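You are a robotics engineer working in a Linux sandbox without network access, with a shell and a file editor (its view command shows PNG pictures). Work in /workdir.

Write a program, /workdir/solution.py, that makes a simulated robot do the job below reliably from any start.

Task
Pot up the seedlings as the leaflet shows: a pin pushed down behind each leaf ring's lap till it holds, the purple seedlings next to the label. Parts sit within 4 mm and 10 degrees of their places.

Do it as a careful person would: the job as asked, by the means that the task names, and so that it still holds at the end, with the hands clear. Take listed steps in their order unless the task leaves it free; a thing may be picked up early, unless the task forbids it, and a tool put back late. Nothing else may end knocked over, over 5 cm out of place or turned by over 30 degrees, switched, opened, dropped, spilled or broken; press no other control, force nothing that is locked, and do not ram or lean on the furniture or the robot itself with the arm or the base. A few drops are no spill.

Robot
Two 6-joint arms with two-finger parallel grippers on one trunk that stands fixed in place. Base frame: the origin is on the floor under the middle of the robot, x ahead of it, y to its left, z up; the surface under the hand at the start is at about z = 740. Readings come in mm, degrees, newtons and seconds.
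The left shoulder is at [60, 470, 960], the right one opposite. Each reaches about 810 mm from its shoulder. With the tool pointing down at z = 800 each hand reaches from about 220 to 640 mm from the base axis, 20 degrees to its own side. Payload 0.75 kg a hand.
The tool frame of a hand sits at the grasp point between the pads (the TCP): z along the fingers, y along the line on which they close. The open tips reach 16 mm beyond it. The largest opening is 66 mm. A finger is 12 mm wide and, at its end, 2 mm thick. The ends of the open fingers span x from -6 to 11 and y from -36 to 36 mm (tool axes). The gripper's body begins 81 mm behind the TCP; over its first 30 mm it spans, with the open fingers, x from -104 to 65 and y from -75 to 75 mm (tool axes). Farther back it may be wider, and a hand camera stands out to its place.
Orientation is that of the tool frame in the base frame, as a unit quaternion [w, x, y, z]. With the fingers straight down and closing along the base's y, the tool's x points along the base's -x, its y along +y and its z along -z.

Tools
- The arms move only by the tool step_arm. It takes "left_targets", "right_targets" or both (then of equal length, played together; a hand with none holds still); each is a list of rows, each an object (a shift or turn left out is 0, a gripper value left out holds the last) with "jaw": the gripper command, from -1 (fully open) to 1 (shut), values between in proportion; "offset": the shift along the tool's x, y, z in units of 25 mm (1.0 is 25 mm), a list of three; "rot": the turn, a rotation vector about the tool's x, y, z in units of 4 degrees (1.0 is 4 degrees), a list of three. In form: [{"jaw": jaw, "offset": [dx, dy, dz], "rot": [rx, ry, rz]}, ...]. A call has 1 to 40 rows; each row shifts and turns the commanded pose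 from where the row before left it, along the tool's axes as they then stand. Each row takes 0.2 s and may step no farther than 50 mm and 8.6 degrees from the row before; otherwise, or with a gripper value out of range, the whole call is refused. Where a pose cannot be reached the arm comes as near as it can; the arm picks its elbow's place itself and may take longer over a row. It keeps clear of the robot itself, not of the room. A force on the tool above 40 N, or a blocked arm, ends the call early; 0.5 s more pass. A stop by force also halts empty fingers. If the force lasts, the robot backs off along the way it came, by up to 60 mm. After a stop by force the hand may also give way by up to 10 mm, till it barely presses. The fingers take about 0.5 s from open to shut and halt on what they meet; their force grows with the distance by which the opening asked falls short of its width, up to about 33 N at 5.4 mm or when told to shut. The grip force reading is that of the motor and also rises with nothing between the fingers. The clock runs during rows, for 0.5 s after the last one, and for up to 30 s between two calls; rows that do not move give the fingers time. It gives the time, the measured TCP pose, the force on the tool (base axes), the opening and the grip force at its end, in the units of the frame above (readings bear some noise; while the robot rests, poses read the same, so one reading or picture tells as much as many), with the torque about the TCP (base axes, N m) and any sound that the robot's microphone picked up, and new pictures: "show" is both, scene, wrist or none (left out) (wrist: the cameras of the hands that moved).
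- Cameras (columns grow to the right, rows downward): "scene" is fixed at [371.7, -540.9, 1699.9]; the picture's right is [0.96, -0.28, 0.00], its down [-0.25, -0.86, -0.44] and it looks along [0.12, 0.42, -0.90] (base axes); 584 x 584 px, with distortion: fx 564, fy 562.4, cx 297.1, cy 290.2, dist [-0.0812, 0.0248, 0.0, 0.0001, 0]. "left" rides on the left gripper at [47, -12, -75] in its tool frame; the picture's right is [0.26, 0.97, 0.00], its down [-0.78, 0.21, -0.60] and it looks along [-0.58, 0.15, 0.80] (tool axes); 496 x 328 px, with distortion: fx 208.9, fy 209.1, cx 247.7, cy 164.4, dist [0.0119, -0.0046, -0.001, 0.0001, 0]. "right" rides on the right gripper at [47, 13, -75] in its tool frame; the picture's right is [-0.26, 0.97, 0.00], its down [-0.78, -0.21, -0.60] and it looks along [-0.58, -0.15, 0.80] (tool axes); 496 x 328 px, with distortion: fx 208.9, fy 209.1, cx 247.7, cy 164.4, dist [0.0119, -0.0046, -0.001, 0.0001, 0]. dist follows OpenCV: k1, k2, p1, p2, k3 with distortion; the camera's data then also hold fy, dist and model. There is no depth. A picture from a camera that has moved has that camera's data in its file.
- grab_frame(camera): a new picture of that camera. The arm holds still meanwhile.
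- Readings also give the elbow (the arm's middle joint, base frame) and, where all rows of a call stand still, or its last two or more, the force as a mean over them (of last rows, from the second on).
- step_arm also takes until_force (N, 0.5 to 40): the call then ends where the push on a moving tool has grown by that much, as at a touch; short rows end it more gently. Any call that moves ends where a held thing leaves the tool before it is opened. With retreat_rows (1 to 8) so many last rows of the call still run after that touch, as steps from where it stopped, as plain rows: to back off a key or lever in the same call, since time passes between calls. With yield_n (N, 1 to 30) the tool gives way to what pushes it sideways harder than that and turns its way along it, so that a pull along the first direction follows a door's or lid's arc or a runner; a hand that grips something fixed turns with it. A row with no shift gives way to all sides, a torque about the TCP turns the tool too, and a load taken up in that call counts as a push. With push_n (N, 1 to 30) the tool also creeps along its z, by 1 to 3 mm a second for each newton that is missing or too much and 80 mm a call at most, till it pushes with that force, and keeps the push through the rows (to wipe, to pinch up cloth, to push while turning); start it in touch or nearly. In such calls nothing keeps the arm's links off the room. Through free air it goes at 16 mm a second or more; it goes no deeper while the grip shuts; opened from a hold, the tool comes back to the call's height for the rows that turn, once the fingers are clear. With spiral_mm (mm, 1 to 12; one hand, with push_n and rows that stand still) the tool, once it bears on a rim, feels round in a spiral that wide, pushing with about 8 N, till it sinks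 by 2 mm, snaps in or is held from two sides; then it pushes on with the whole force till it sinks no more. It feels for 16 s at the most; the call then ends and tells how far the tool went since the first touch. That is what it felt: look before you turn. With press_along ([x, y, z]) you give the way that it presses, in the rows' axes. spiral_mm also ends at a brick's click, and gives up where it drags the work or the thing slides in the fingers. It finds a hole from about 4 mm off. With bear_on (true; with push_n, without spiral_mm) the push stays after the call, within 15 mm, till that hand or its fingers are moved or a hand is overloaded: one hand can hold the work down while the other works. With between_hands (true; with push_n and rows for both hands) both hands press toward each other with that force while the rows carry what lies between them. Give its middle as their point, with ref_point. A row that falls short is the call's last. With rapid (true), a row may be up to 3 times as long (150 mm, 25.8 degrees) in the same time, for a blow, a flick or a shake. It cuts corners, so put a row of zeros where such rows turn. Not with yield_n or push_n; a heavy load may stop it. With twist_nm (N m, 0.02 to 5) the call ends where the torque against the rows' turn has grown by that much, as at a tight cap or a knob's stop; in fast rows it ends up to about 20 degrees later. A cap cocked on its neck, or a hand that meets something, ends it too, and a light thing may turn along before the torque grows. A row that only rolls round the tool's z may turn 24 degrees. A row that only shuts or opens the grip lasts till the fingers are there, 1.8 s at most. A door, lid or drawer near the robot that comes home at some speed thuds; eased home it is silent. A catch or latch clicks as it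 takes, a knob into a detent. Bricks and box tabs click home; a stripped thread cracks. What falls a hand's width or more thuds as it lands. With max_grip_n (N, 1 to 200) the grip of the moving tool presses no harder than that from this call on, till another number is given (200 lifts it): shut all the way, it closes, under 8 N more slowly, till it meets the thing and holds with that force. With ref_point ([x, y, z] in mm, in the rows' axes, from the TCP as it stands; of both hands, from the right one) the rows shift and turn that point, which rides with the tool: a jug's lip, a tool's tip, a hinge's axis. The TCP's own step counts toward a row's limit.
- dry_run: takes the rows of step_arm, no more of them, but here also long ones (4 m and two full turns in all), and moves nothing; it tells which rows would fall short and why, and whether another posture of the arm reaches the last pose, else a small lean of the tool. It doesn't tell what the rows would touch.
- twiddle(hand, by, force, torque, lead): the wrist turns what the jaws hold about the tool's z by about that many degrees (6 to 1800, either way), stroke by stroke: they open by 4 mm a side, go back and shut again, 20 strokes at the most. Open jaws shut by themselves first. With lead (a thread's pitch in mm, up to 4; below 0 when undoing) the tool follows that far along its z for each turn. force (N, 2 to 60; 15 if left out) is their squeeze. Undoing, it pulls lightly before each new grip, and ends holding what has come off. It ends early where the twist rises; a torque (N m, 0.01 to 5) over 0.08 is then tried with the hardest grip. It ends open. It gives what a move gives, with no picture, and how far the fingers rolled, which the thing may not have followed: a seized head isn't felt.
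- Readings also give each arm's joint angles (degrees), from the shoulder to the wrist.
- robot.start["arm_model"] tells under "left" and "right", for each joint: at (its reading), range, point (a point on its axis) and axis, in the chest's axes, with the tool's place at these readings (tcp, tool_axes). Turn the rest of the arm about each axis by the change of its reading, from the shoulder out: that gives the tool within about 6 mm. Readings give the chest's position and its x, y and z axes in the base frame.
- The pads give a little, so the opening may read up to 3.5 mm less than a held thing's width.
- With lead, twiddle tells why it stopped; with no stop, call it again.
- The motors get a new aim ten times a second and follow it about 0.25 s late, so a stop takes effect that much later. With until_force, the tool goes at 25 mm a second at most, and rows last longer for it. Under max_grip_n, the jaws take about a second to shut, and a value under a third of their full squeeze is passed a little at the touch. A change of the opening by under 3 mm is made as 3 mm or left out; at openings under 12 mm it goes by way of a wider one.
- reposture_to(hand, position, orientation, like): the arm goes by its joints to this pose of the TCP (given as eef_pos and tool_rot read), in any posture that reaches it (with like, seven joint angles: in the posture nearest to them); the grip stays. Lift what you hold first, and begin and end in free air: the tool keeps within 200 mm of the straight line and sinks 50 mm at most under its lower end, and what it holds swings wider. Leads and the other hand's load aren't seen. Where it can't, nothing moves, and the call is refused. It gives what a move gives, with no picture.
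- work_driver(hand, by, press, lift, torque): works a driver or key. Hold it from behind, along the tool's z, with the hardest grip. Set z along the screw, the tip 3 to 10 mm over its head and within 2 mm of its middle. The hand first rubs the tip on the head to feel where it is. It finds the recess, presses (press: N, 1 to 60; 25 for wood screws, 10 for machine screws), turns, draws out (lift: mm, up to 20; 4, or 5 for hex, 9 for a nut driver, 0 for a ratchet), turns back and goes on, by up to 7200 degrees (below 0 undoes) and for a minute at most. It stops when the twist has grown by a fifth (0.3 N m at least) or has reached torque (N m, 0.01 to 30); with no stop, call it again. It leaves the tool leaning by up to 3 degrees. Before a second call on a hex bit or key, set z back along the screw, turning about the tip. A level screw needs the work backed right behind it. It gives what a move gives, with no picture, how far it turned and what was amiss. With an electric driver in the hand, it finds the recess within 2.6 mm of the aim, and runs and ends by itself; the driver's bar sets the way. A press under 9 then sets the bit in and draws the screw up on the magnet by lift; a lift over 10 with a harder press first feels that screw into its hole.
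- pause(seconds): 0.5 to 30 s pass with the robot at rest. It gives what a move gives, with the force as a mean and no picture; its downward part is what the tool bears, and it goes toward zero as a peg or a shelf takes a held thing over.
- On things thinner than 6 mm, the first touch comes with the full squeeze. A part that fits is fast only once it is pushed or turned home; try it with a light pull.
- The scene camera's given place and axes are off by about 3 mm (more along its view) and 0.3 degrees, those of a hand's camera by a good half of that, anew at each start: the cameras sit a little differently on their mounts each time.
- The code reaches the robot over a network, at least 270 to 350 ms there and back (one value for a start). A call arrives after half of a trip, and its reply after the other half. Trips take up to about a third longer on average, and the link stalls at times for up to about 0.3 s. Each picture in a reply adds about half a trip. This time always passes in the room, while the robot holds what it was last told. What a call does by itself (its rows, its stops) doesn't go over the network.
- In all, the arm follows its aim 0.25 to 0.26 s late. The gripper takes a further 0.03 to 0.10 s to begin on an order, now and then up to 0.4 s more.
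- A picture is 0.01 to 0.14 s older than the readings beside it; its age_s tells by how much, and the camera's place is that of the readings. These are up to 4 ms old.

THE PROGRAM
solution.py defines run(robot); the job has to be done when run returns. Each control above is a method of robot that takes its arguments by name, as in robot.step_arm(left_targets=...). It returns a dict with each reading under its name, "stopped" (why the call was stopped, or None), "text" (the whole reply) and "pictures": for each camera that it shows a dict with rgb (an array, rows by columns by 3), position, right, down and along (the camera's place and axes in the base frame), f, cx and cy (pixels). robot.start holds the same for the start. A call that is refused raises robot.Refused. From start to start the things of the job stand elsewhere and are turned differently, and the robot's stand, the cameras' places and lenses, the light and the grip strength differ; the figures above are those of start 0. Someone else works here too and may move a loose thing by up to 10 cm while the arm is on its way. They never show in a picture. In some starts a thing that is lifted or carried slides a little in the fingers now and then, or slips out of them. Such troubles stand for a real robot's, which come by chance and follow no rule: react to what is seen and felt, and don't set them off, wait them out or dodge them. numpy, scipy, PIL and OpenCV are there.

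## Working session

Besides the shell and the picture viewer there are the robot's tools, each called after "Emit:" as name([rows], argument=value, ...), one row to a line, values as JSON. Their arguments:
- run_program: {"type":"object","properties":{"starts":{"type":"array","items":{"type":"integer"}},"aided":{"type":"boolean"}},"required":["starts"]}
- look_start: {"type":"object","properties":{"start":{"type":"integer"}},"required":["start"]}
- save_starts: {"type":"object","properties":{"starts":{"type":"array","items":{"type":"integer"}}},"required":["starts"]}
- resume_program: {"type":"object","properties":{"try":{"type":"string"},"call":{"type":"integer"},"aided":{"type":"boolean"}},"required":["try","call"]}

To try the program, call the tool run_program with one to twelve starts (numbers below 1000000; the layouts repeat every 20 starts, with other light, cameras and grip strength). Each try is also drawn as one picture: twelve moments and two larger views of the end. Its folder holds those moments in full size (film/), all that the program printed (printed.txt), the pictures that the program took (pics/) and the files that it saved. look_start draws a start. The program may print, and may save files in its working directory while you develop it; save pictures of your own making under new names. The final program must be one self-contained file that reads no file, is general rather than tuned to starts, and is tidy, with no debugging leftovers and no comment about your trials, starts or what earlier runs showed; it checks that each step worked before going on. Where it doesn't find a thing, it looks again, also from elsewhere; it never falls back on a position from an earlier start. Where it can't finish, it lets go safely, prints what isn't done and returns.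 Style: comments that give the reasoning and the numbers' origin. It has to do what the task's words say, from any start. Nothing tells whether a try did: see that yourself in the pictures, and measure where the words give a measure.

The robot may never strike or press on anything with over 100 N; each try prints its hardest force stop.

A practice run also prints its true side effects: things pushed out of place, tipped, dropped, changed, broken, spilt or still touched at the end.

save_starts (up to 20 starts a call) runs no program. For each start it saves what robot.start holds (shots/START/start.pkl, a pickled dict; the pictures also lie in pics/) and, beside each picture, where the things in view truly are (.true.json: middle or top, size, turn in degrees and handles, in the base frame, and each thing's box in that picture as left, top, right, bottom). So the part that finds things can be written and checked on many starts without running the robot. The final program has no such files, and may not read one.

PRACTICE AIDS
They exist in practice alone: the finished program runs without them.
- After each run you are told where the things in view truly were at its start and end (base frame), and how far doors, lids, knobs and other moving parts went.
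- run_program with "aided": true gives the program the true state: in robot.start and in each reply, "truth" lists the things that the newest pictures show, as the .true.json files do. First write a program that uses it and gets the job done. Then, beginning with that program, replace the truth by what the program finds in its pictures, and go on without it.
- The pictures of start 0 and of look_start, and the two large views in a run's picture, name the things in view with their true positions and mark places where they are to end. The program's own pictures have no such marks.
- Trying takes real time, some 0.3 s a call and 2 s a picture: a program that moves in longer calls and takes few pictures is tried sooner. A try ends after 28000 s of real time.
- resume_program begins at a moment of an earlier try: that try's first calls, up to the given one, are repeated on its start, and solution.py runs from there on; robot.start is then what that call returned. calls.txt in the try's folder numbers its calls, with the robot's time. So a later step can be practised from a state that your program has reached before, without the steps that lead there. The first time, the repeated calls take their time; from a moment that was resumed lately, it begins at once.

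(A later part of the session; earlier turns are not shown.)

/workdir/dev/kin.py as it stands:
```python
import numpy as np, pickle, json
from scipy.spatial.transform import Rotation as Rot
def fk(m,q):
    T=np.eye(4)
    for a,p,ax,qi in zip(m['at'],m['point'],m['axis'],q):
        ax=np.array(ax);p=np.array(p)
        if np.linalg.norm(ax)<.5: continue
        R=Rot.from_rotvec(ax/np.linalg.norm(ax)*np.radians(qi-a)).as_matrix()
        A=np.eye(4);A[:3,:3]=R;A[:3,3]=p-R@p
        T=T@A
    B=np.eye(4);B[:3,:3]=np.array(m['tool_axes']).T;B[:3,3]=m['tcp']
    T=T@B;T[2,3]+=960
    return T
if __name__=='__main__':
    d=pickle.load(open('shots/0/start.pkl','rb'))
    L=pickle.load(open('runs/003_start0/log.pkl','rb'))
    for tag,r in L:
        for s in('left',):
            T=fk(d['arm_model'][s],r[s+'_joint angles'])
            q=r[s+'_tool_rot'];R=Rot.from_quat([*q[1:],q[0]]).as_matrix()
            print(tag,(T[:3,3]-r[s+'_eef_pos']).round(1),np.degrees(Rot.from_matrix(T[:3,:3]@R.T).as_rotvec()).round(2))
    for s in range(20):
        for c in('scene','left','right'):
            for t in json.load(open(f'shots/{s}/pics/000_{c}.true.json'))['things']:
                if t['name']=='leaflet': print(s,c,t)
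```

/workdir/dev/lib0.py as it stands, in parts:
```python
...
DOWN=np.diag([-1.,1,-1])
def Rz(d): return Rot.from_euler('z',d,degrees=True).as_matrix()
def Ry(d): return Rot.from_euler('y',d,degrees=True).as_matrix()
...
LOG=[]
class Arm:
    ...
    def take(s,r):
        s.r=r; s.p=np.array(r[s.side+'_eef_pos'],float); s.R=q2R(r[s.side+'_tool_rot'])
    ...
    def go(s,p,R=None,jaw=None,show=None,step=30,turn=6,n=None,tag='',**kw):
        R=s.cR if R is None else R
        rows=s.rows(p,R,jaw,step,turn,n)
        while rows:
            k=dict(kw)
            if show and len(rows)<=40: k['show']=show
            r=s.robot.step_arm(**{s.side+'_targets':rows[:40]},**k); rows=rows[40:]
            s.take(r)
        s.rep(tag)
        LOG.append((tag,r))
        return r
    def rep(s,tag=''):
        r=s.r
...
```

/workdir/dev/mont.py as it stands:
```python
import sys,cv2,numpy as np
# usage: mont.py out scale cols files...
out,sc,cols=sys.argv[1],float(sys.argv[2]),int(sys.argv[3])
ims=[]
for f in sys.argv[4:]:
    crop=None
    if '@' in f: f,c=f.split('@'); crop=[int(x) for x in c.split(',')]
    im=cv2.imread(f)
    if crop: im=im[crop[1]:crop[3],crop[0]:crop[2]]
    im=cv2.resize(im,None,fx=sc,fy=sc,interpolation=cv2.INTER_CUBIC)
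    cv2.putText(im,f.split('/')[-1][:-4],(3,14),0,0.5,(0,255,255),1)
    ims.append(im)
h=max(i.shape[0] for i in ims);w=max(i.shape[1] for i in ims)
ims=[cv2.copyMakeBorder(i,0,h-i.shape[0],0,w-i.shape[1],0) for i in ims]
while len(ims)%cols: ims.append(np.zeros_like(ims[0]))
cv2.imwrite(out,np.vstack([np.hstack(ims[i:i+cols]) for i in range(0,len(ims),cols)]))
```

```bash
cd /workdir; cat > dev/e2.py <<'EOF'
def run(robot):
    L=Arm(robot,'left');R=Arm(robot,'right')
    L.go([330,400,980],DOWN,tag='a')
    r=R.go([420,-200,950],Rz(25)@Ry(-35)@DOWN,show='wrist',tag='a')
    lf=[t for t in r['truth'] if t['name']=='leaflet'][0]; print(lf)
    c=np.array(lf['centre']);yaw=lf['yaw']
    u=Rz(yaw)@[1,0,0]; f=Rz(yaw)@[0,1,0]
    base=c-f*96; base[2]=740
    up=f*np.sin(np.radians(27))+np.array([0,0,np.cos(np.radians(27))])
    n=np.cross(up,u); 
    if n@f<0:n=-n
    az=np.degrees(np.arctan2(f[1],f[0]))
    for (a,b,D) in [(150,70,135),(150,70,122),(50,75,125),(150,190,125),(50,190,125),(-50,190,130),(-50,75,130)]:
        P=base+u*a+up*b
        Rt=Rz(az+11)@Ry(-27)@DOWN
        al=Rt@np.array([-0.58,-0.15,0.8])
        cam=P-al*D
        tcp=cam-Rt@np.array([47,13,-75])
        R.go(tcp-al*40,Rt,tag='pre')
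        R.go(tcp,Rt,show='wrist',tag='look')
        R.go(tcp-al*40,Rt,tag='pre')
    pickle.dump(LOG,open('log.pkl','wb'))
EOF
python3 - <<'EOF'
import re
s=open('/workdir/dev/lib0.py').read()
s=s.replace("""            s.take(r)
        s.rep""","""            s.take(r)
        if 'out of reach' in r['text'] or r['stopped']:
            print('RESYNC',[l for l in r['text'].split('\\n') if 'reach' in l]); s.cp=s.p.copy(); s.cR=s.R.copy()
        s.rep""")
open('/workdir/dev/lib0.py','w').write(s)
EOF
cat dev/lib0.py dev/e2.py > solution.py
```

```text
(no output)
```

Emit:
run_program(starts=[10], aided=true)

```text
start 10: the program crashed; ended at 6 s after 2 calls; force stops 0; side effects: none; picture: runs/004_start10/film.png
truly, at the start (base frame, mm): black potting tray middle [408.0, 19.0, 757.0], turned -91.0 degrees; rolled leaf ring middle [282.0, 391.0, 765.0], turned -81.0 degrees; green plug seedling middle [281.0, -239.0, 789.0], turned -83.0 degrees; rolled leaf ring middle [274.0, 316.0, 765.0], turned -136.0 degrees; green plug seedling middle [405.0, -305.0, 789.0], turned -83.0 degrees; rolled leaf ring middle [365.0, 380.0, 765.0], turned -36.0 degrees; green plug seedling middle [287.0, -411.0, 789.0], turned -171.0 degrees; rolled leaf ring middle [356.0, 305.0, 765.0], turned -91.0 degrees; purple plug seedling middle [395.0, -225.0, 789.0], turned -83.0 degrees; rolled leaf ring middle [447.0, 374.0, 765.0], turned -116.0 degrees; purple plug seedling middle [291.0, -319.0, 789.0], turned -83.0 degrees; rolled leaf ring middle [439.0, 294.0, 765.0], turned -61.0 degrees; purple plug seedling middle [415.0, -384.0, 789.0], turned -83.0 degrees; yellow row label middle [493.0, -273.0, 789.0], turned -83.0 degrees; palm rib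 pin middle [268.0, 237.0, 768.0], turned 174.0 degrees; palm rib pin middle [311.0, 232.0, 768.0], turned 174.0 degrees
truly, at the end (base frame, mm): black potting tray middle [408.0, 19.0, 757.0], turned -91.0 degrees; rolled leaf ring middle [282.0, 391.0, 765.0], turned -81.0 degrees; rolled leaf ring middle [274.0, 316.0, 765.0], turned -136.0 degrees; green plug seedling middle [405.0, -305.0, 789.0], turned -83.0 degrees; rolled leaf ring middle [365.0, 380.0, 765.0], turned -36.0 degrees; green plug seedling middle [287.0, -411.0, 789.0], turned -171.0 degrees; rolled leaf ring middle [356.0, 305.0, 765.0], turned -91.0 degrees; purple plug seedling middle [395.0, -225.0, 789.0], turned -83.0 degrees; rolled leaf ring middle [447.0, 374.0, 765.0], turned -116.0 degrees; purple plug seedling middle [291.0, -319.0, 789.0], turned -83.0 degrees; rolled leaf ring middle [439.0, 294.0, 765.0], turned -61.0 degrees; purple plug seedling middle [415.0, -384.0, 789.0], turned -83.0 degrees; yellow row label middle [493.0, -273.0, 789.0], turned -83.0 degrees; palm rib pin middle [268.0, 237.0, 768.0], turned 174.0 degrees; palm rib pin middle [311.0, 232.0, 768.0], turned 174.0 degrees; palm rib pin middle [355.0, 227.0, 768.0], turned 174.0 degrees
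a left t 3.3 cmd [330. 400. 980.] err [-0.5 -1.7 -1. ] rot [-1.1  0.1  0.3] F [7.0, -1.9, 1.7] w 66.1 0.0 J [14.1, -12.9, 0.0, 119.7, 1.2, 73.0, 14.0] None
a right t 6.0 cmd [ 420. -200.  950.] err [0.3 2.6 5. ] rot [ 0.2 -0.3  0.3] F [1.0, 1.2, 3.0] w 66.1 0.0 J [41.1, 2.7, 0.0, 114.8, -18.6, 29.5, 29.3] None
Traceback (most recent call last):
  File "solution.py", line 46, in run
    lf=[t for t in r['truth'] if t['name']=='leaflet'][0]; print(lf)
       ~~~~~~~~~~~~~~~~~~~~~~~~~~~~~~~~~~~~~~~~~~~~~~~^^^
IndexError: list index out of range
```

```bash
cd /workdir; python3 - <<'EOF'
s=open('/workdir/dev/e2.py').read()
s=s.replace("""    lf=[t for t in r['truth'] if t['name']=='leaflet'][0]; print(lf)
""","""    lf=[]
    for p in ([470,-150,1000],[500,-120,1020],[470,-100,1050],[400,-100,1050]):
        if not lf:
            r=R.go(p,Rz(25)@Ry(-30)@DOWN,show='both',tag='a')
            lf=[t for t in r['truth'] if t['name']=='leaflet']
    lf=lf[0]; print(lf)
""")
open('/workdir/dev/e2.py','w').write(s)
EOF
cat dev/lib0.py dev/e2.py > solution.py
```

```text
(no output)
```

Emit:
run_program(starts=[10], aided=true)

```text
start 10: the program crashed; ended at 13 s after 6 calls; force stops 0; side effects: none; picture: runs/005_start10/film.png
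truly, at the start (base frame, mm): black potting tray middle [408.0, 19.0, 757.0], turned -91.0 degrees; rolled leaf ring middle [282.0, 391.0, 765.0], turned -81.0 degrees; green plug seedling middle [281.0, -239.0, 789.0], turned -83.0 degrees; rolled leaf ring middle [274.0, 316.0, 765.0], turned -136.0 degrees; green plug seedling middle [405.0, -305.0, 789.0], turned -83.0 degrees; rolled leaf ring middle [365.0, 380.0, 765.0], turned -36.0 degrees; green plug seedling middle [287.0, -411.0, 789.0], turned -171.0 degrees; rolled leaf ring middle [356.0, 305.0, 765.0], turned -91.0 degrees; purple plug seedling middle [395.0, -225.0, 789.0], turned -83.0 degrees; rolled leaf ring middle [447.0, 374.0, 765.0], turned -116.0 degrees; purple plug seedling middle [291.0, -319.0, 789.0], turned -83.0 degrees; rolled leaf ring middle [439.0, 294.0, 765.0], turned -61.0 degrees; purple plug seedling middle [415.0, -384.0, 789.0], turned -83.0 degrees; yellow row label middle [493.0, -273.0, 789.0], turned -83.0 degrees; palm rib pin middle [268.0, 237.0, 768.0], turned 174.0 degrees; palm rib pin middle [311.0, 232.0, 768.0], turned 174.0 degrees
truly, at the end (base frame, mm): black potting tray middle [408.0, 19.0, 757.0], turned -91.0 degrees; rolled leaf ring middle [282.0, 391.0, 765.0], turned -81.0 degrees; rolled leaf ring middle [274.0, 316.0, 765.0], turned -136.0 degrees; green plug seedling middle [405.0, -305.0, 789.0], turned -83.0 degrees; rolled leaf ring middle [365.0, 380.0, 765.0], turned -36.0 degrees; green plug seedling middle [287.0, -411.0, 789.0], turned -171.0 degrees; rolled leaf ring middle [356.0, 305.0, 765.0], turned -91.0 degrees; purple plug seedling middle [395.0, -225.0, 789.0], turned -83.0 degrees; rolled leaf ring middle [447.0,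 374.0, 765.0], turned -116.0 degrees; purple plug seedling middle [291.0, -319.0, 789.0], turned -83.0 degrees; rolled leaf ring middle [439.0, 294.0, 765.0], turned -61.0 degrees; purple plug seedling middle [415.0, -384.0, 789.0], turned -83.0 degrees; yellow row label middle [493.0, -273.0, 789.0], turned -83.0 degrees; palm rib pin middle [268.0, 237.0, 768.0], turned 174.0 degrees; palm rib pin middle [311.0, 232.0, 768.0], turned 174.0 degrees; palm rib pin middle [355.0, 227.0, 768.0], turned 174.0 degrees
a left t 3.3 cmd [330. 400. 980.] err [-0.5 -1.9 -1.1] rot [-0.8  0.1  0.2] F [7.0, -2.0, 1.7] w 66.1 0.0 J [14.4, -12.9, 0.0, 119.7, 0.9, 73.1, 14.3] None
a right t 5.8 cmd [ 420. -200.  950.] err [-0.3  1.9  4.9] rot [ 0.2 -0.1  0.1] F [0.4, 0.9, 4.0] w 66.1 0.0 J [41.1, 2.6, 0.0, 114.9, -18.3, 29.6, 29.2] None
a right t 7.4 cmd [ 470. -150. 1000.] err [-2.3 -0.5 -0.8] rot [0.1 0.1 0. ] F [-6.6, -5.0, -1.5] w 66.1 0.1 J [41.1, 13.6, 0.0, 88.9, -10.4, 49.1, 20.9] None
a right t 9.0 cmd [ 500. -120. 1020.] err [-0.7 -3.2 -1.3] rot [ 0.   0.4 -0.5] F [-8.5, -6.9, -3.7] w 66.1 0.0 J [41.1, 21.4, 0.0, 73.5, -9.5, 56.8, 19.9] None
a right t 10.6 cmd [ 470. -100. 1050.] err [  1.    1.1 -15.6] rot [-1.2  1.3  0.3] F [2.0, 0.6, -4.2] w 66.1 0.1 J [45.7, 21.3, 0.0, 70.1, -11.3, 62.5, 23.0] None
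a right t 12.4 cmd [ 400. -100. 1050.] err [ 2.2  2.  -6.3] rot [-0.7  0.4  0.1] F [6.3, 8.5, 2.4] w 66.1 0.1 J [52.7, 11.5, 0.0, 83.0, -15.6, 60.2, 32.1] None
Traceback (most recent call last):
  File "solution.py", line 51, in run
    lf=lf[0]; print(lf)
       ~~^^^
IndexError: list index out of range
```

```bash
cd /workdir; P=runs/005_start10/pics; ls $P | grep png; python3 dev/mont.py tmp/a.png 1.5 2 $P/003_right.png $P/004_right.png $P/005_right.png $P/006_right.png
```

```text
000_left.png
000_right.png
000_scene.png
002_right.png
004_right.png
004_scene.png
005_right.png
005_scene.png
006_right.png
006_scene.png
007_right.png
007_scene.png[ WARN:0@0.007] global loadsave.cpp:275 findDecoder imread_('runs/005_start10/pics/003_right.png'): can't open/read file: check file path/integrity
Traceback (most recent call last):
  File "/workdir/dev/mont.py", line 10, in <module>
    im=cv2.resize(im,None,fx=sc,fy=sc,interpolation=cv2.INTER_CUBIC)
cv2.error: OpenCV(4.12.0) /io/opencv/modules/imgproc/src/resize.cpp:4208: error: (-215:Assertion failed) !ssize.empty() in function 'resize'
```

View /workdir/tmp/a.png

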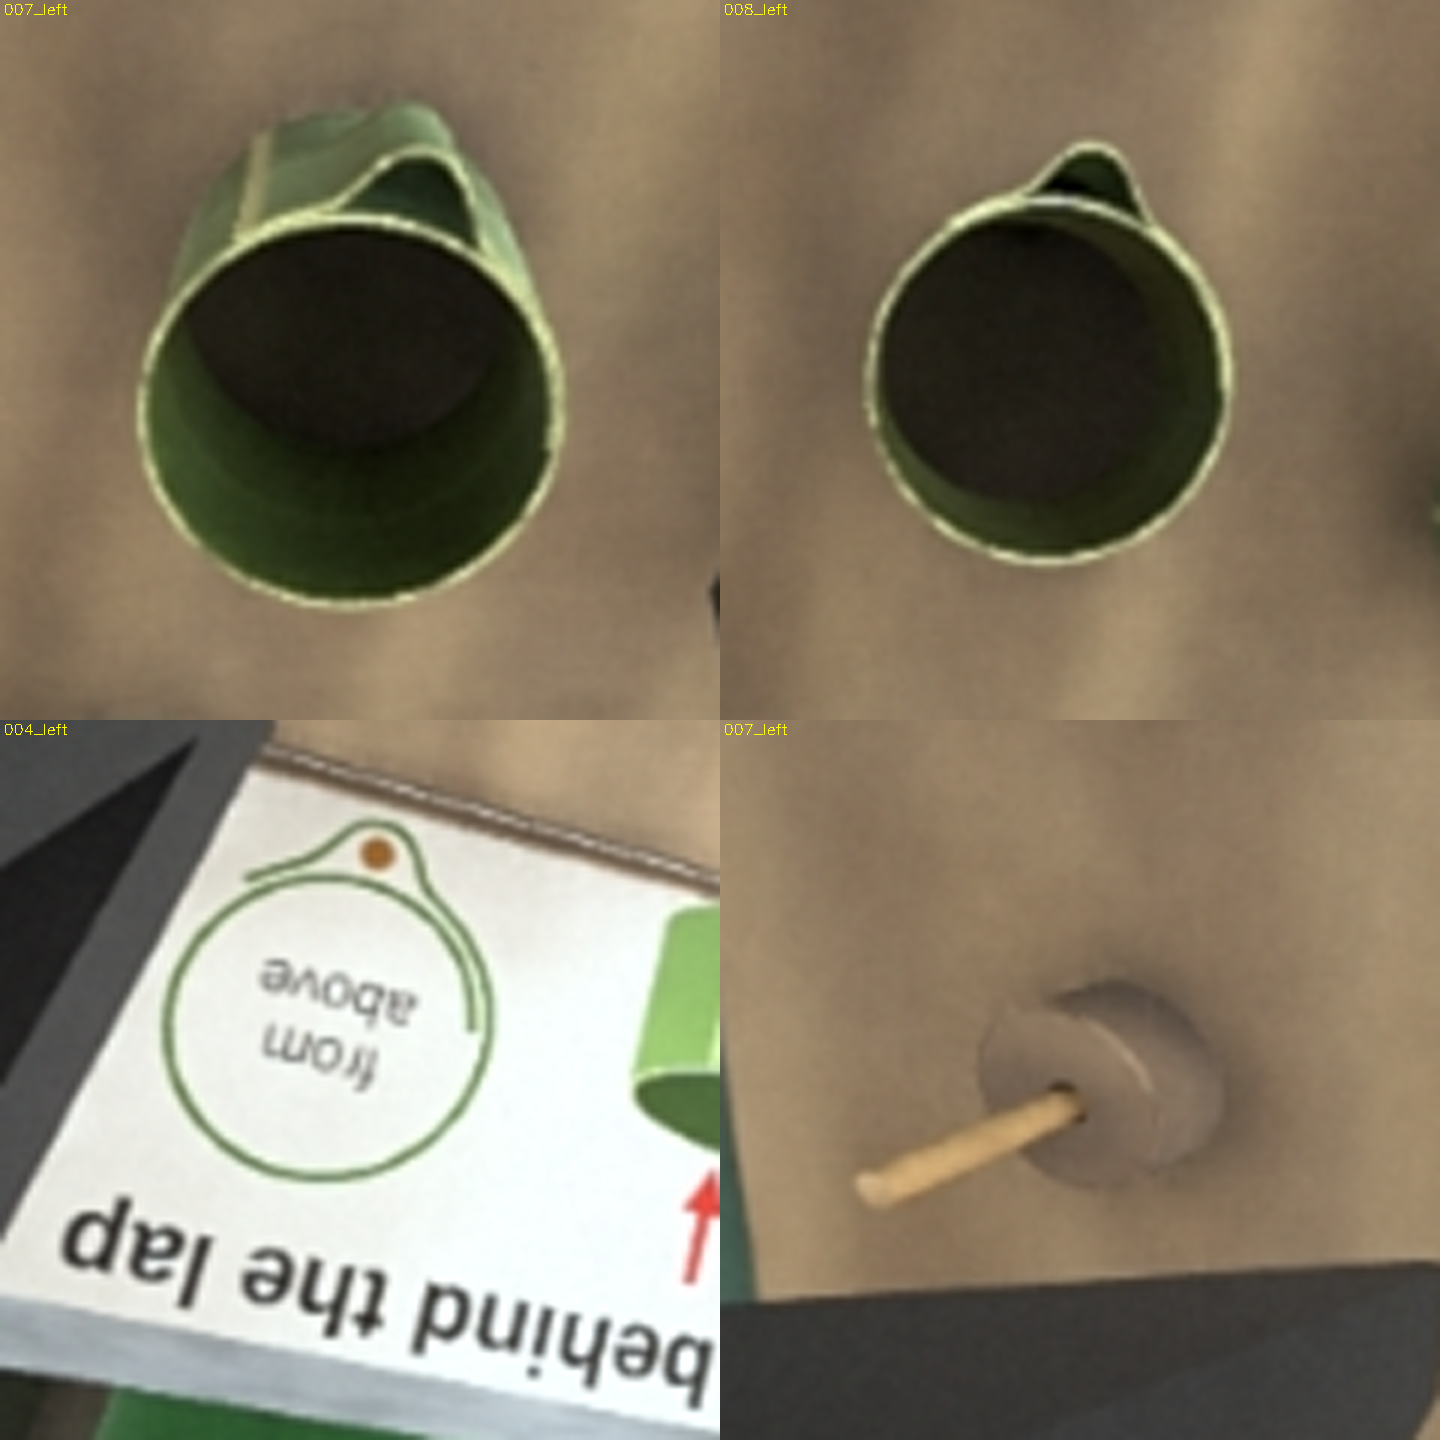

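```bash
cd /workdir; P=runs/005_start10/pics; python3 - <<'EOF'
import cv2,json,numpy as np
from scipy.spatial.transform import Rotation as Rot
P='/workdir/runs/005_start10/pics/'
ims=[]
for n in('005_right','005_scene'):
    c=json.load(open(P+n+'.json'));im=cv2.imread(P+n+'.png')
    R=np.array([c['right'],c['down'],c['along']])
    Z=Rot.from_euler('z',-81,degrees=True).as_matrix();u=Z[:,0];f=Z[:,1]
    base=np.array([723,-42,740.])-f*96;up=f*np.sin(np.radians(27))+[0,0,np.cos(np.radians(27))]
    pts=np.array([base+u*a+up*b for a,b in[(-210,0),(210,0),(210,297),(-210,297)]])
    x,_=cv2.projectPoints((pts-c['position'])@R.T,np.zeros(3),np.zeros(3),np.array([[c['f'],0,c['cx']],[0,c['fy'],c['cy']],[0,0,1]]),np.array(c['dist'],float))
    cv2.polylines(im,[x.astype(int)],True,(0,0,255));ims.append(cv2.copyMakeBorder(im,0,584-im.shape[0],0,0,0))
cv2.imwrite('/workdir/tmp/a.png',np.hstack(ims))
EOF
```

```text
(no output)
```

View /workdir/tmp/a.png

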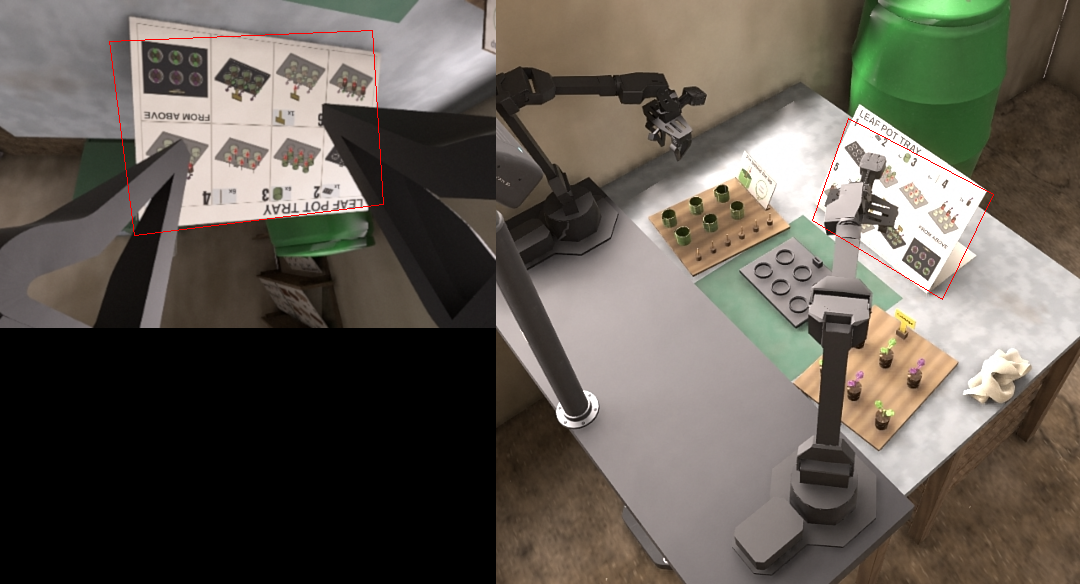

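```bash
cd /workdir; python3 - <<'EOF'
import cv2,json,numpy as np
P='/workdir/runs/005_start10/pics/'
c=json.load(open(P+'005_scene.json'))
R=np.array([c['right'],c['down'],c['along']])
for px,z in [((929-496,291),742),((987-496,190),1005),((859-496,104),1005)]:
    d=cv2.undistortPoints(np.array([[px]],float),np.array([[c['f'],0,c['cx']],[0,c['fy'],c['cy']],[0,0,1]]),np.array(c['dist'],float))[0,0]
    d=np.array([*d,1])@R;p=np.array(c['position']);print(p+d*(z-p[2])/d[2])
EOF
```

```text
[ 653.25690251 -224.08702655  742.        ]
[ 794.37309975 -223.78098764 1005.        ]
[ 788.6874688  197.6108021 1005.       ]
```

```bash
cd /workdir; cat > dev/e2.py <<'EOF'
def run(robot):
    L=Arm(robot,'left');R=Arm(robot,'right')
    L.go([330,400,980],DOWN,tag='a')
    r=R.go([450,-200,950],Rz(11)@Ry(-27)@DOWN,tag='a')
    yaw=-89.3
    u=Rz(yaw)@[1,0,0]; f=Rz(yaw)@[0,1,0]
    base=np.array([651.,-14,740])
    up=f*np.sin(np.radians(28))+np.array([0,0,np.cos(np.radians(28))])
    az=np.degrees(np.arctan2(f[1],f[0]))
    for (a,b,D) in [(150,75,135),(150,70,120),(50,75,122),(150,190,122),(50,190,122),(-50,190,125),(-50,75,125)]:
        P=base+u*a+up*b
        Rt=Rz(az+11)@Ry(-24)@DOWN
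        al=Rt@np.array([-0.58,-0.15,0.8])
        cam=P-al*D
        tcp=cam-Rt@np.array([47,13,-75])
        R.go(tcp-al*30,Rt,tag='pre')
        R.go(tcp,Rt,show='wrist',tag='look')
    pickle.dump(LOG,open('log.pkl','wb'))
EOF
cat dev/lib0.py dev/e2.py > solution.py
```

```text
(no output)
```

Emit:
run_program(starts=[10], aided=true)

```text
start 10: the program ran to its end; ended at 23 s after 16 calls; force stops 0; side effects: none; picture: runs/006_start10/film.png
truly, at the start (base frame, mm): black potting tray middle [408.0, 19.0, 757.0], turned -91.0 degrees; rolled leaf ring middle [282.0, 391.0, 765.0], turned -81.0 degrees; green plug seedling middle [281.0, -239.0, 789.0], turned -83.0 degrees; rolled leaf ring middle [274.0, 316.0, 765.0], turned -136.0 degrees; green plug seedling middle [405.0, -305.0, 789.0], turned -83.0 degrees; rolled leaf ring middle [365.0, 380.0, 765.0], turned -36.0 degrees; green plug seedling middle [287.0, -411.0, 789.0], turned -171.0 degrees; rolled leaf ring middle [356.0, 305.0, 765.0], turned -91.0 degrees; purple plug seedling middle [395.0, -225.0, 789.0], turned -83.0 degrees; rolled leaf ring middle [447.0, 374.0, 765.0], turned -116.0 degrees; purple plug seedling middle [291.0, -319.0, 789.0], turned -83.0 degrees; rolled leaf ring middle [439.0, 294.0, 765.0], turned -61.0 degrees; purple plug seedling middle [415.0, -384.0, 789.0], turned -83.0 degrees; yellow row label middle [493.0, -273.0, 789.0], turned -83.0 degrees; palm rib pin middle [268.0, 237.0, 768.0], turned 174.0 degrees; palm rib pin middle [311.0, 232.0, 768.0], turned 174.0 degrees
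truly, at the end (base frame, mm): black potting tray middle [408.0, 19.0, 757.0], turned -91.0 degrees; rolled leaf ring middle [282.0, 391.0, 765.0], turned -81.0 degrees; green plug seedling middle [281.0, -239.0, 789.0], turned -83.0 degrees; rolled leaf ring middle [274.0, 316.0, 765.0], turned -136.0 degrees; green plug seedling middle [405.0, -305.0, 789.0], turned -83.0 degrees; rolled leaf ring middle [365.0, 380.0, 765.0], turned -36.0 degrees; green plug seedling middle [287.0, -411.0, 789.0], turned -171.0 degrees; rolled leaf ring middle [356.0, 305.0, 765.0], turned -91.0 degrees; purple plug seedling middle [395.0, -225.0, 789.0], turned -83.0 degrees; rolled leaf ring middle [447.0, 374.0, 765.0], turned -116.0 degrees; purple plug seedling middle [291.0, -319.0, 789.0], turned -83.0 degrees; rolled leaf ring middle [439.0, 294.0, 765.0], turned -61.0 degrees; purple plug seedling middle [415.0, -384.0, 789.0], turned -83.0 degrees; yellow row label middle [493.0, -273.0, 789.0], turned -83.0 degrees; palm rib pin middle [268.0, 237.0, 768.0], turned 174.0 degrees; palm rib pin middle [311.0, 232.0, 768.0], turned 174.0 degrees
t of reach, approached as far as the arm can: row 1 (row 1: joint 2 at its end (1 is at the shoulder); short by 6.0 mm and 0.0 degrees)']
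pre right t 14.7 cmd [ 649.6 -133.4  837. ] err [0. 0. 0.] rot [0. 0. 0.] F [-7.1, -4.1, 1.8] w 66.1 0.1 J [32.1, 71.3, 0.0, 14.8, -8.4, 71.6, 21.7] None
RESYNC ['right hand out of reach, approached as far as the arm can: row 1 (row 1: joint 2 at its end (1 is at the shoulder); short by 22.0 mm and 0.0 degrees)']
look right t 15.7 cmd [ 651.4 -134.2  837.2] err [0. 0. 0.] rot [0. 0. 0.] F [2.1, 1.8, -0.5] w 66.1 0.0 J [31.9, 71.7, 0.0, 14.0, -8.3, 71.7, 21.0] None
RESYNC ['right hand out of reach, approached as far as the arm can: row 1 (row 1: joint 2 at its end (1 is at the shoulder); short by 23.0 mm and 0.0 degrees)']
pre right t 16.9 cmd [ 649.6 -135.8  832.2] err [0. 0. 0.] rot [0. 0. 0.] F [-2.7, -0.8, -0.8] w 66.1 0.1 J [31.9, 71.6, 0.0, 15.0, -8.3, 71.5, 21.0] None
RESYNC ['right hand out of reach, approached as far as the arm can: row 1 (row 1: joint 2 at its end (1 is at the shoulder); short by 24.0 mm and 0.0 degrees)']
look right t 17.9 cmd [ 650.8 -135.4  838. ] err [0. 0. 0.] rot [0. 0. 0.] F [-2.5, -0.7, -0.1] w 66.1 0.1 J [31.9, 71.5, 0.0, 14.3, -8.3, 71.9, 21.0] None
RESYNC ['right hand out of reach, approached as far as the arm can: row 1 (row 1: joint 2 at its end (1 is at the shoulder); short by 26.0 mm and 0.0 degrees)']
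pre right t 19.2 cmd [ 651.3 -135.   840.8] err [0. 0. 0.] rot [0. 0. 0.] F [-3.9, -2.8, 1.2] w 66.1 0.1 J [31.9, 71.4, 0.0, 14.1, -8.4, 71.9, 21.0] None
RESYNC ['right hand out of reach, approached as far as the arm can: row 1 (row 1: joint 2 at its end (1 is at the shoulder); short by 26.0 mm and 0.0 degrees)']
look right t 20.3 cmd [ 652.4 -134.3  847.4] err [0. 0. 0.] rot [0. 0. 0.] F [-2.0, -2.3, 2.4] w 66.1 0.0 J [31.9, 71.5, 0.0, 12.7, -8.3, 72.5, 21.2] None
RESYNC ['right hand out of reach, approached as far as the arm can: row 1 (row 1: joint 2 at its end (1 is at the shoulder); short by 24.0 mm and 0.0 degrees)']
pre right t 21.5 cmd [ 650.7 -130.7  847.4] err [0. 0. 0.] rot [0. 0. 0.] F [-1.1, -1.1, 2.2] w 66.1 0.3 J [32.2, 71.6, 0.0, 12.5, -8.3, 72.6, 21.2] None
RESYNC ['right hand out of reach, approached as far as the arm can: row 1 (row 1: joint 2 at its end (1 is at the shoulder); short by 25.0 mm and 0.0 degrees)']
look right t 22.6 cmd [ 650.6 -127.7  848.2] err [0. 0. 0.] rot [0. 0. 0.] F [0.1, 0.4, 2.8] w 66.1 0.0 J [32.4, 71.7, 0.0, 12.3, -8.4, 72.3, 21.6] None
```

```bash
cd /workdir; P=runs/006_start10/pics; ls $P | grep right.png; python3 - <<'EOF'
import cv2,glob,numpy as np
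f=sorted(glob.glob('/workdir/runs/006_start10/pics/*right.png'))
ims=[cv2.resize(cv2.imread(x)[::-1,::-1],None,fx=2.6,fy=2.6,interpolation=cv2.INTER_CUBIC) for x in (f[2],f[-1])]
cv2.imwrite('/workdir/tmp/a.png',np.vstack(ims))
EOF
```

```text
000_right.png
005_right.png
007_right.png
010_right.png
012_right.png
015_right.png
017_right.png
019_right.png
```

View /workdir/tmp/a.png

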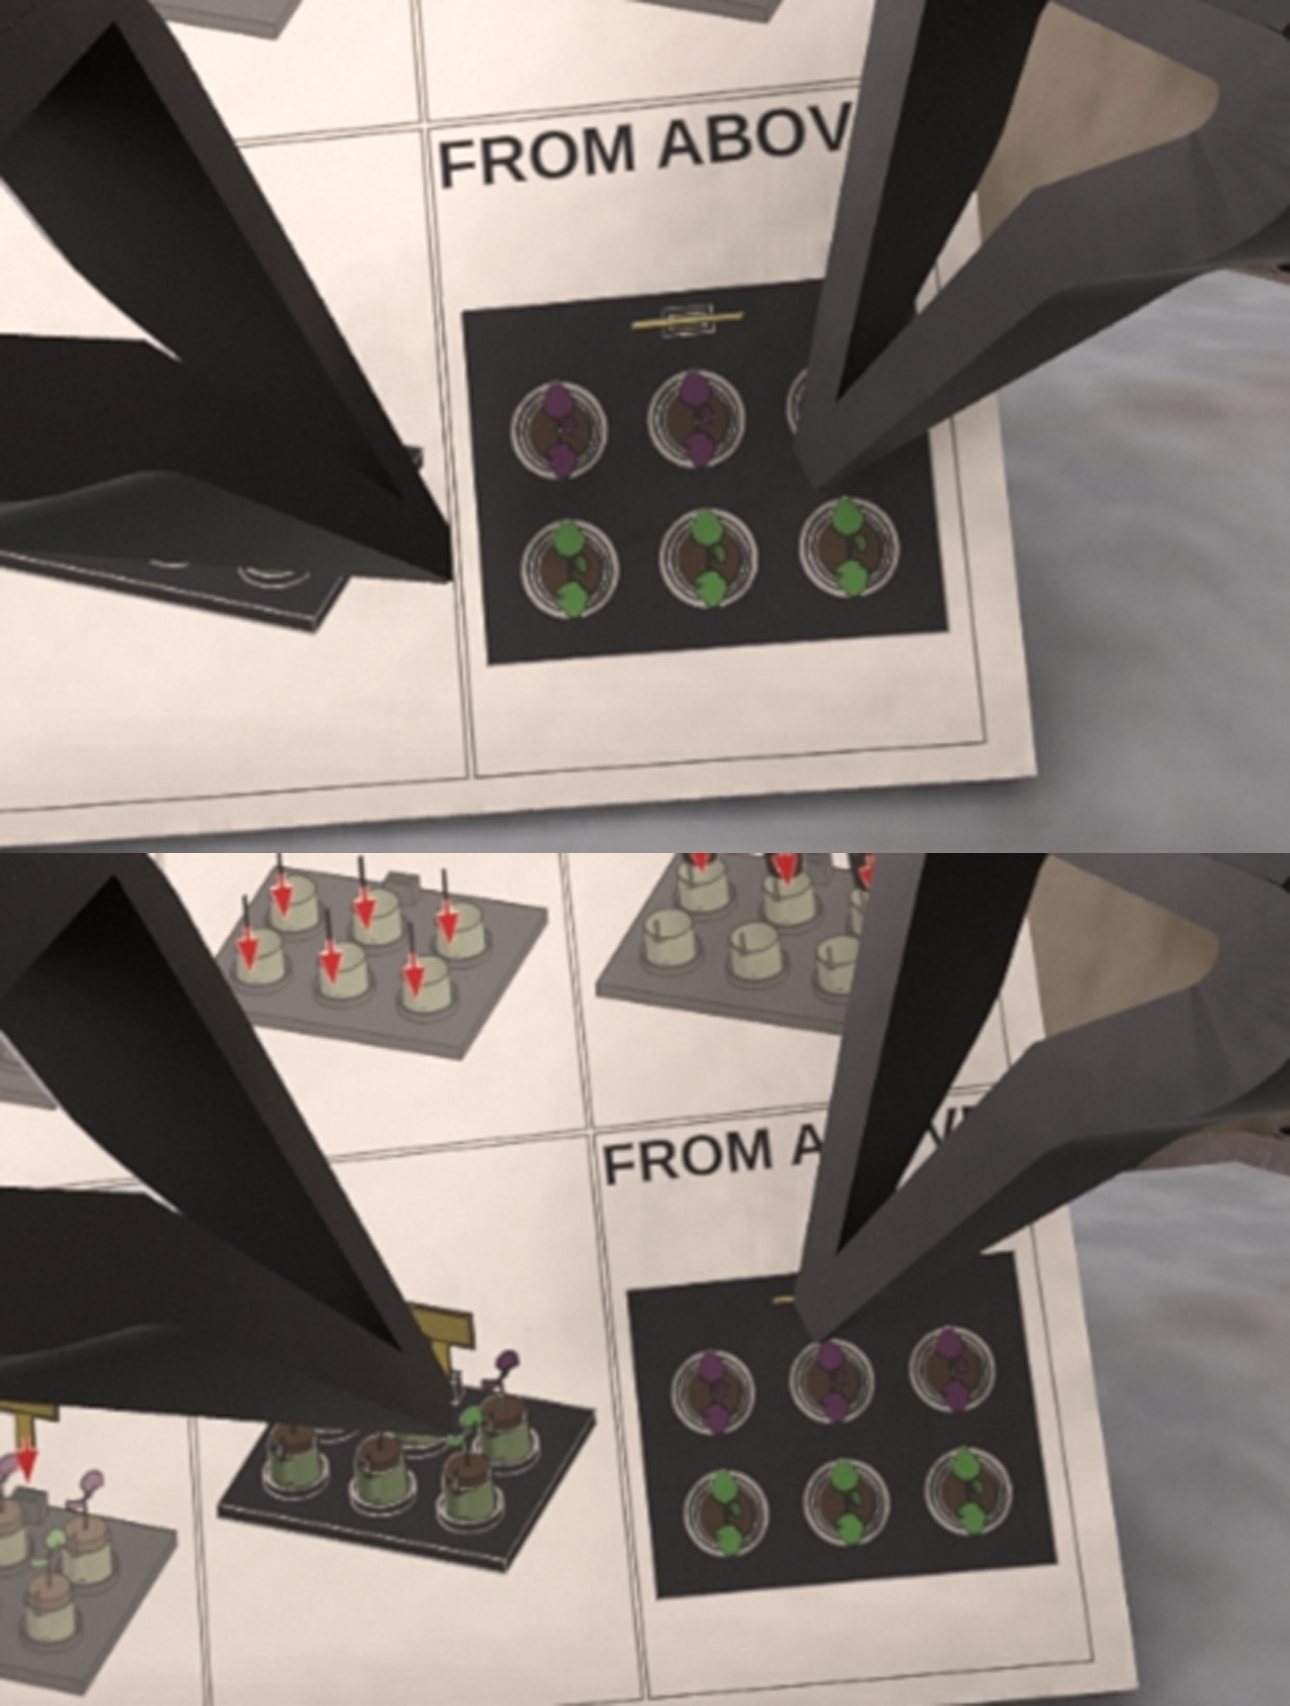

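```bash
cd /workdir; cat > dev/e3.py <<'EOF'
def run(robot):
    L=Arm(robot,'left');R=Arm(robot,'right')
    R.go([330,-400,980],DOWN,tag='a')
    p=np.array([440,80,850.]);Rt=Rz(-40)@Ry(-10)@DOWN
    L.go(p,Rt,show='wrist',tag='a')
    rec=[]
    def st(d,n=1,hold=0):
        nonlocal p
        p=p+d
        rows=L.rows(p,Rt,n=n)+[dict(jaw=-1)]*hold
        r=robot.step_arm(left_targets=rows);L.take(r)
        rec.append((L.cp.copy(),L.cR.copy(),r))
    st(np.zeros(3));st(np.zeros(3),hold=5);st(np.zeros(3))
    rad=np.array([.7,-.7,0]);tan=np.array([.7,.7,0]);z=np.array([0,0,1.])
    for ax in (tan,z,rad):
        for s,k in((1,8),(-1,14),(1,14),(-1,8)):
            for i in range(k): st(ax*s*1.0)
    for i in range(6): st(-z*3)
    r=robot.pause(seconds=5);L.take(r);rec.append((L.cp.copy(),L.cR.copy(),r))
    pickle.dump(rec,open('rec.pkl','wb'))
    for c,_,r in rec: print(c.round(1),np.round(np.array(r['left_eef_pos'])-c,1),r['left_force'])
EOF
cat dev/lib0.py dev/e3.py > solution.py
```

```text
(no output)
```

Emit:
run_program(starts=[0])

```text
start 0: the program ran to its end; ended at 162 s after 144 calls; force stops 0; side effects: none; picture: runs/007_start0/film.png
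truly, at the start (base frame, mm): black potting tray middle [503.0, -23.0, 757.0], turned -97.0 degrees; rolled leaf ring middle [373.0, 390.0, 765.0], turned -78.0 degrees; green plug seedling middle [385.0, -238.0, 789.0], turned -86.0 degrees; rolled leaf ring middle [369.0, 315.0, 765.0], turned -133.0 degrees; green plug seedling middle [505.0, -309.0, 789.0], turned -86.0 degrees; rolled leaf ring middle [457.0, 384.0, 765.0], turned -33.0 degrees; green plug seedling middle [397.0, -397.0, 789.0], turned -86.0 degrees; rolled leaf ring middle [452.0, 308.0, 765.0], turned -88.0 degrees; purple plug seedling middle [499.0, -229.0, 789.0], turned -86.0 degrees; rolled leaf ring middle [539.0, 382.0, 765.0], turned -113.0 degrees; purple plug seedling middle [391.0, -317.0, 789.0], turned -86.0 degrees; rolled leaf ring middle [535.0, 302.0, 765.0], turned -58.0 degrees; purple plug seedling middle [516.0, -404.0, 789.0], turned 121.0 degrees; yellow row label middle [594.0, -282.0, 789.0], turned -86.0 degrees; parts board middle [475.0, -311.0, 754.0], turned -86.0 degrees; seed cloth middle [677.0, -500.0, 764.0], its own corners [[578.0, -481.0, 754.0], [652.0, -509.0, 741.0], [769.0, -518.0, 741.0], [669.0, -460.0, 778.0]], 14% lying open
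truly, at the end (base frame, mm): black potting tray middle [503.0, -23.0, 757.0], turned -97.0 degrees; rolled leaf ring middle [373.0, 390.0, 765.0], turned -78.0 degrees; green plug seedling middle [385.0, -238.0, 789.0], turned -86.0 degrees; rolled leaf ring middle [369.0, 315.0, 765.0], turned -133.0 degrees; green plug seedling middle [505.0, -309.0, 789.0], turned -86.0 degrees; rolled leaf ring middle [457.0, 384.0, 765.0], turned -33.0 degrees; green plug seedling middle [397.0, -397.0, 789.0], turned -86.0 degrees; purple plug seedling middle [499.0, -229.0, 789.0], turned -86.0 degrees; rolled leaf ring middle [539.0, 382.0, 765.0], turned -113.0 degrees; purple plug seedling middle [391.0, -317.0, 789.0], turned -86.0 degrees; rolled leaf ring middle [535.0, 302.0, 765.0], turned -58.0 degrees; purple plug seedling middle [516.0, -404.0, 789.0], turned 121.0 degrees; yellow row label middle [594.0, -282.0, 789.0], turned -86.0 degrees; palm rib pin middle [499.0, 228.0, 768.0], turned 177.0 degrees; palm rib pin middle [543.0, 225.0, 768.0], turned 177.0 degrees; palm rib pin middle [587.0, 223.0, 768.0], turned 177.0 degrees
 [-7.7, 9.1, -0.4]
[444.2  75.8 850. ] [-1.   1.4  1.9] [-8.4, 9.1, 0.2]
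[444.9  75.1 850. ] [-1.1  1.3  1.5] [-8.4, 9.3, 0.9]
[445.6  74.4 850. ] [-1.3  1.5  1.6] [-8.8, 9.3, 0.8]
[444.9  75.1 850. ] [-0.6  0.8  1.6] [-8.5, 9.4, 0.0]
[444.2  75.8 850. ] [0.1 0.1 1.6] [-3.2, 3.3, 0.5]
[443.5  76.5 850. ] [ 1.1 -0.9  2.1] [4.7, -2.8, 0.8]
[442.8  77.2 850. ] [ 2.1 -1.9  2.2] [4.2, -3.2, 2.2]
[442.1  77.9 850. ] [ 1.7 -1.4 -0.5] [4.0, -4.4, 0.0]
[441.4  78.6 850. ] [ 0.6 -0.5 -4. ] [6.6, -6.9, 0.2]
[440.7  79.3 850. ] [ 1.3 -1.1 -4.1] [6.3, -6.0, -1.3]
[440.  80. 850.] [ 0.4 -0.2 -6.8] [9.2, -8.4, -1.5]
[439.3  80.7 850. ] [ 0.6 -0.1 -8.3] [8.4, -9.4, -2.8]
[438.6  81.4 850. ] [ 0.4  0.1 -9. ] [10.2, -9.8, -3.2]
[437.9  82.1 850. ] [-0.   0.1 -9. ] [9.9, -10.3, -2.8]
[437.2  82.8 850. ] [-0.   0.6 -8.8] [9.4, -9.3, -2.6]
[436.5  83.5 850. ] [ 0.2  0.3 -9.2] [9.4, -9.8, -2.6]
[435.8  84.2 850. ] [ 0.2  0.1 -8.3] [10.9, -10.2, -2.3]
[436.5  83.5 850. ] [-0.5  0.8 -8.3] [9.3, -10.0, -3.0]
[437.2  82.8 850. ] [-1.5  1.9 -8.4] [3.8, -2.9, -3.1]
[437.9  82.1 850. ] [-2.6  2.8 -8.5] [-0.3, 2.9, -3.5]
[438.6  81.4 850. ] [-3.2  3.4 -8.2] [-1.7, 2.6, -3.7]
[439.3  80.7 850. ] [-2.9  3.  -6. ] [-2.0, 3.1, -2.5]
[440.  80. 850.] [-2.4  2.9 -4.3] [-4.1, 5.8, -1.3]
[440.7  79.3 850. ] [-2.6  2.8 -2.6] [-4.9, 5.3, -0.7]
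[441.4  78.6 850. ] [-1.8  2.3 -0.2] [-7.2, 7.6, -0.7]
[442.1  77.9 850. ] [-1.3  1.5  2. ] [-7.2, 8.2, 0.3]
[442.8  77.2 850. ] [-1.3  1.4  1.6] [-8.7, 9.4, 0.5]
[443.5  76.5 850. ] [-1.2  1.6  1. ] [-8.4, 9.4, -0.6]
[444.2  75.8 850. ] [-1.1  1.6  1.4] [-7.6, 8.3, 0.3]
[444.9  75.1 850. ] [-0.8  1.2  1.8] [-8.2, 9.7, -0.8]
[445.6  74.4 850. ] [-1.   1.1  1. ] [-8.6, 9.1, 0.3]
[444.9  75.1 850. ] [-0.3  0.3  1. ] [-2.5, 3.3, 0.4]
[444.2  75.8 850. ] [ 0.9 -0.8  1.1] [2.9, -3.7, 1.4]
[443.5  76.5 850. ] [ 1.6 -1.5  1.1] [4.1, -3.4, 1.0]
[442.8  77.2 850. ] [ 1.2 -0.9 -1.6] [5.9, -5.4, 0.1]
[442.1  77.9 850. ] [ 0.2  0.2 -4.7] [7.7, -7.4, -0.5]
[441.4  78.6 850. ] [ 0.1  0.  -6.2] [7.1, -7.1, -1.1]
[440.7  79.3 850. ] [ 0.4  0.  -7.3] [8.3, -8.3, -1.3]
[440.  80. 850.] [-0.1  0.4 -9.1] [10.4, -10.0, -2.9]
[440.  80. 847.] [-0.2  0.5 -7.6] [9.5, -8.9, -2.3]
[440.  80. 844.] [ 0.6 -0.3 -4.7] [7.1, -7.5, -0.7]
[440.  80. 841.] [ 0.6 -0.2 -2.9] [6.5, -6.3, 0.1]
[440.  80. 838.] [ 1.2 -0.8 -0.3] [4.6, -3.5, 1.2]
[440.  80. 835.] [ 0.9 -0.6  0.8] [4.5, -3.9, 1.3]
[440.  80. 832.] [ 1.6 -1.2  3.8] [2.3, -1.0, 2.0]
[440.  80. 832.] [ 1.2 -1.2  3.2] [1.1, 0.2, 1.8]
```

```bash
cd /workdir; python3 -c "import matplotlib" ; cat >> dev/kin.py <<'EOF'
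def jac(m,q):
    T=np.eye(4);ax_=[];pt=[]
    for a,p,ax,qi in zip(m['at'],m['point'],m['axis'],q):
        ax=np.array(ax);p=np.array(p)
        if np.linalg.norm(ax)<.5: ax_.append(np.zeros(3));pt.append(np.zeros(3));continue
        ax=ax/np.linalg.norm(ax)
        ax_.append(T[:3,:3]@ax);pt.append(T[:3,:3]@p+T[:3,3]+[0,0,960])
        R=Rot.from_rotvec(ax*np.radians(qi-a)).as_matrix()
        A=np.eye(4);A[:3,:3]=R;A[:3,3]=p-R@p
        T=T@A
    P=fk(m,q)[:3,3]
    return np.array([np.r_[np.cross(a,P-p),a*200] for a,p in zip(ax_,pt)]).T*np.pi/180
def ik(m,p,R,q):
    q=np.array(q,float)
    for i in range(30):
        T=fk(m,q);e=np.r_[p-T[:3,3],200*Rot.from_matrix(R@T[:3,:3].T).as_rotvec()]
        if np.abs(e).max()<1e-3:break
        q+=np.linalg.pinv(jac(m,q))@e
    return q
def q2R(q): return Rot.from_quat([q[1],q[2],q[3],q[0]]).as_matrix()
def plot(series,fn,W=1400,H=220):
    import cv2
    out=[]
    cols=[(200,0,0),(0,0,220),(0,150,0),(150,0,150)]
    for name,ys in series:
        im=np.full((H,W,3),255,np.uint8);lo=min(np.min(y) for y in ys);hi=max(np.max(y) for y in ys)+1e-9
        for y,c in zip(ys,cols):
            pts=np.c_[np.linspace(50,W-10,len(y)),H-10-(np.array(y)-lo)/(hi-lo)*(H-30)]
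            cv2.polylines(im,[pts.astype(np.int32)],False,c,1,cv2.LINE_AA)
            for p in pts: cv2.circle(im,(int(p[0]),int(p[1])),2,c,-1)
        cv2.putText(im,f'{name} {lo:.2f}..{hi:.2f}',(5,14),0,.5,(0,0,0));cv2.line(im,(0,H-1),(W,H-1),(0,0,0));out.append(im)
    cv2.imwrite(fn,np.vstack(out))
EOF
cat > tmp/t.py <<'EOF'
import sys;sys.path.insert(0,'dev')
from kin import *
m=pickle.load(open('shots/0/start.pkl','rb'))['arm_model']['left']
rec=pickle.load(open('runs/007_start0/rec.pkl','rb'))
C=[];Q=[];J=[]
for c,R,r in rec:
    j=r['left_joint angles'];J.append(j)
    C.append(ik(m,c,R,j));Q.append(ik(m,np.array(r['left_eef_pos']),q2R(r['left_tool_rot']),j))
C,Q,J=map(np.array,(C,Q,J))
print((Q-J).mean(0).round(2),(Q-J).std(0).round(2))
plot([(f'j{k}',[C[:,k],Q[:,k],J[:,k]]) for k in(0,1,3,4,5,6)],'tmp/a.png')
EOF
python3 tmp/t.py
```

```text
[-0.   -0.01  0.   -0.   -0.02  0.    0.03] [0.03 0.04 0.   0.07 0.07 0.08 0.07]Traceback (most recent call last):
  File "<string>", line 1, in <module>
    import matplotlib
ModuleNotFoundError: No module named 'matplotlib'
```

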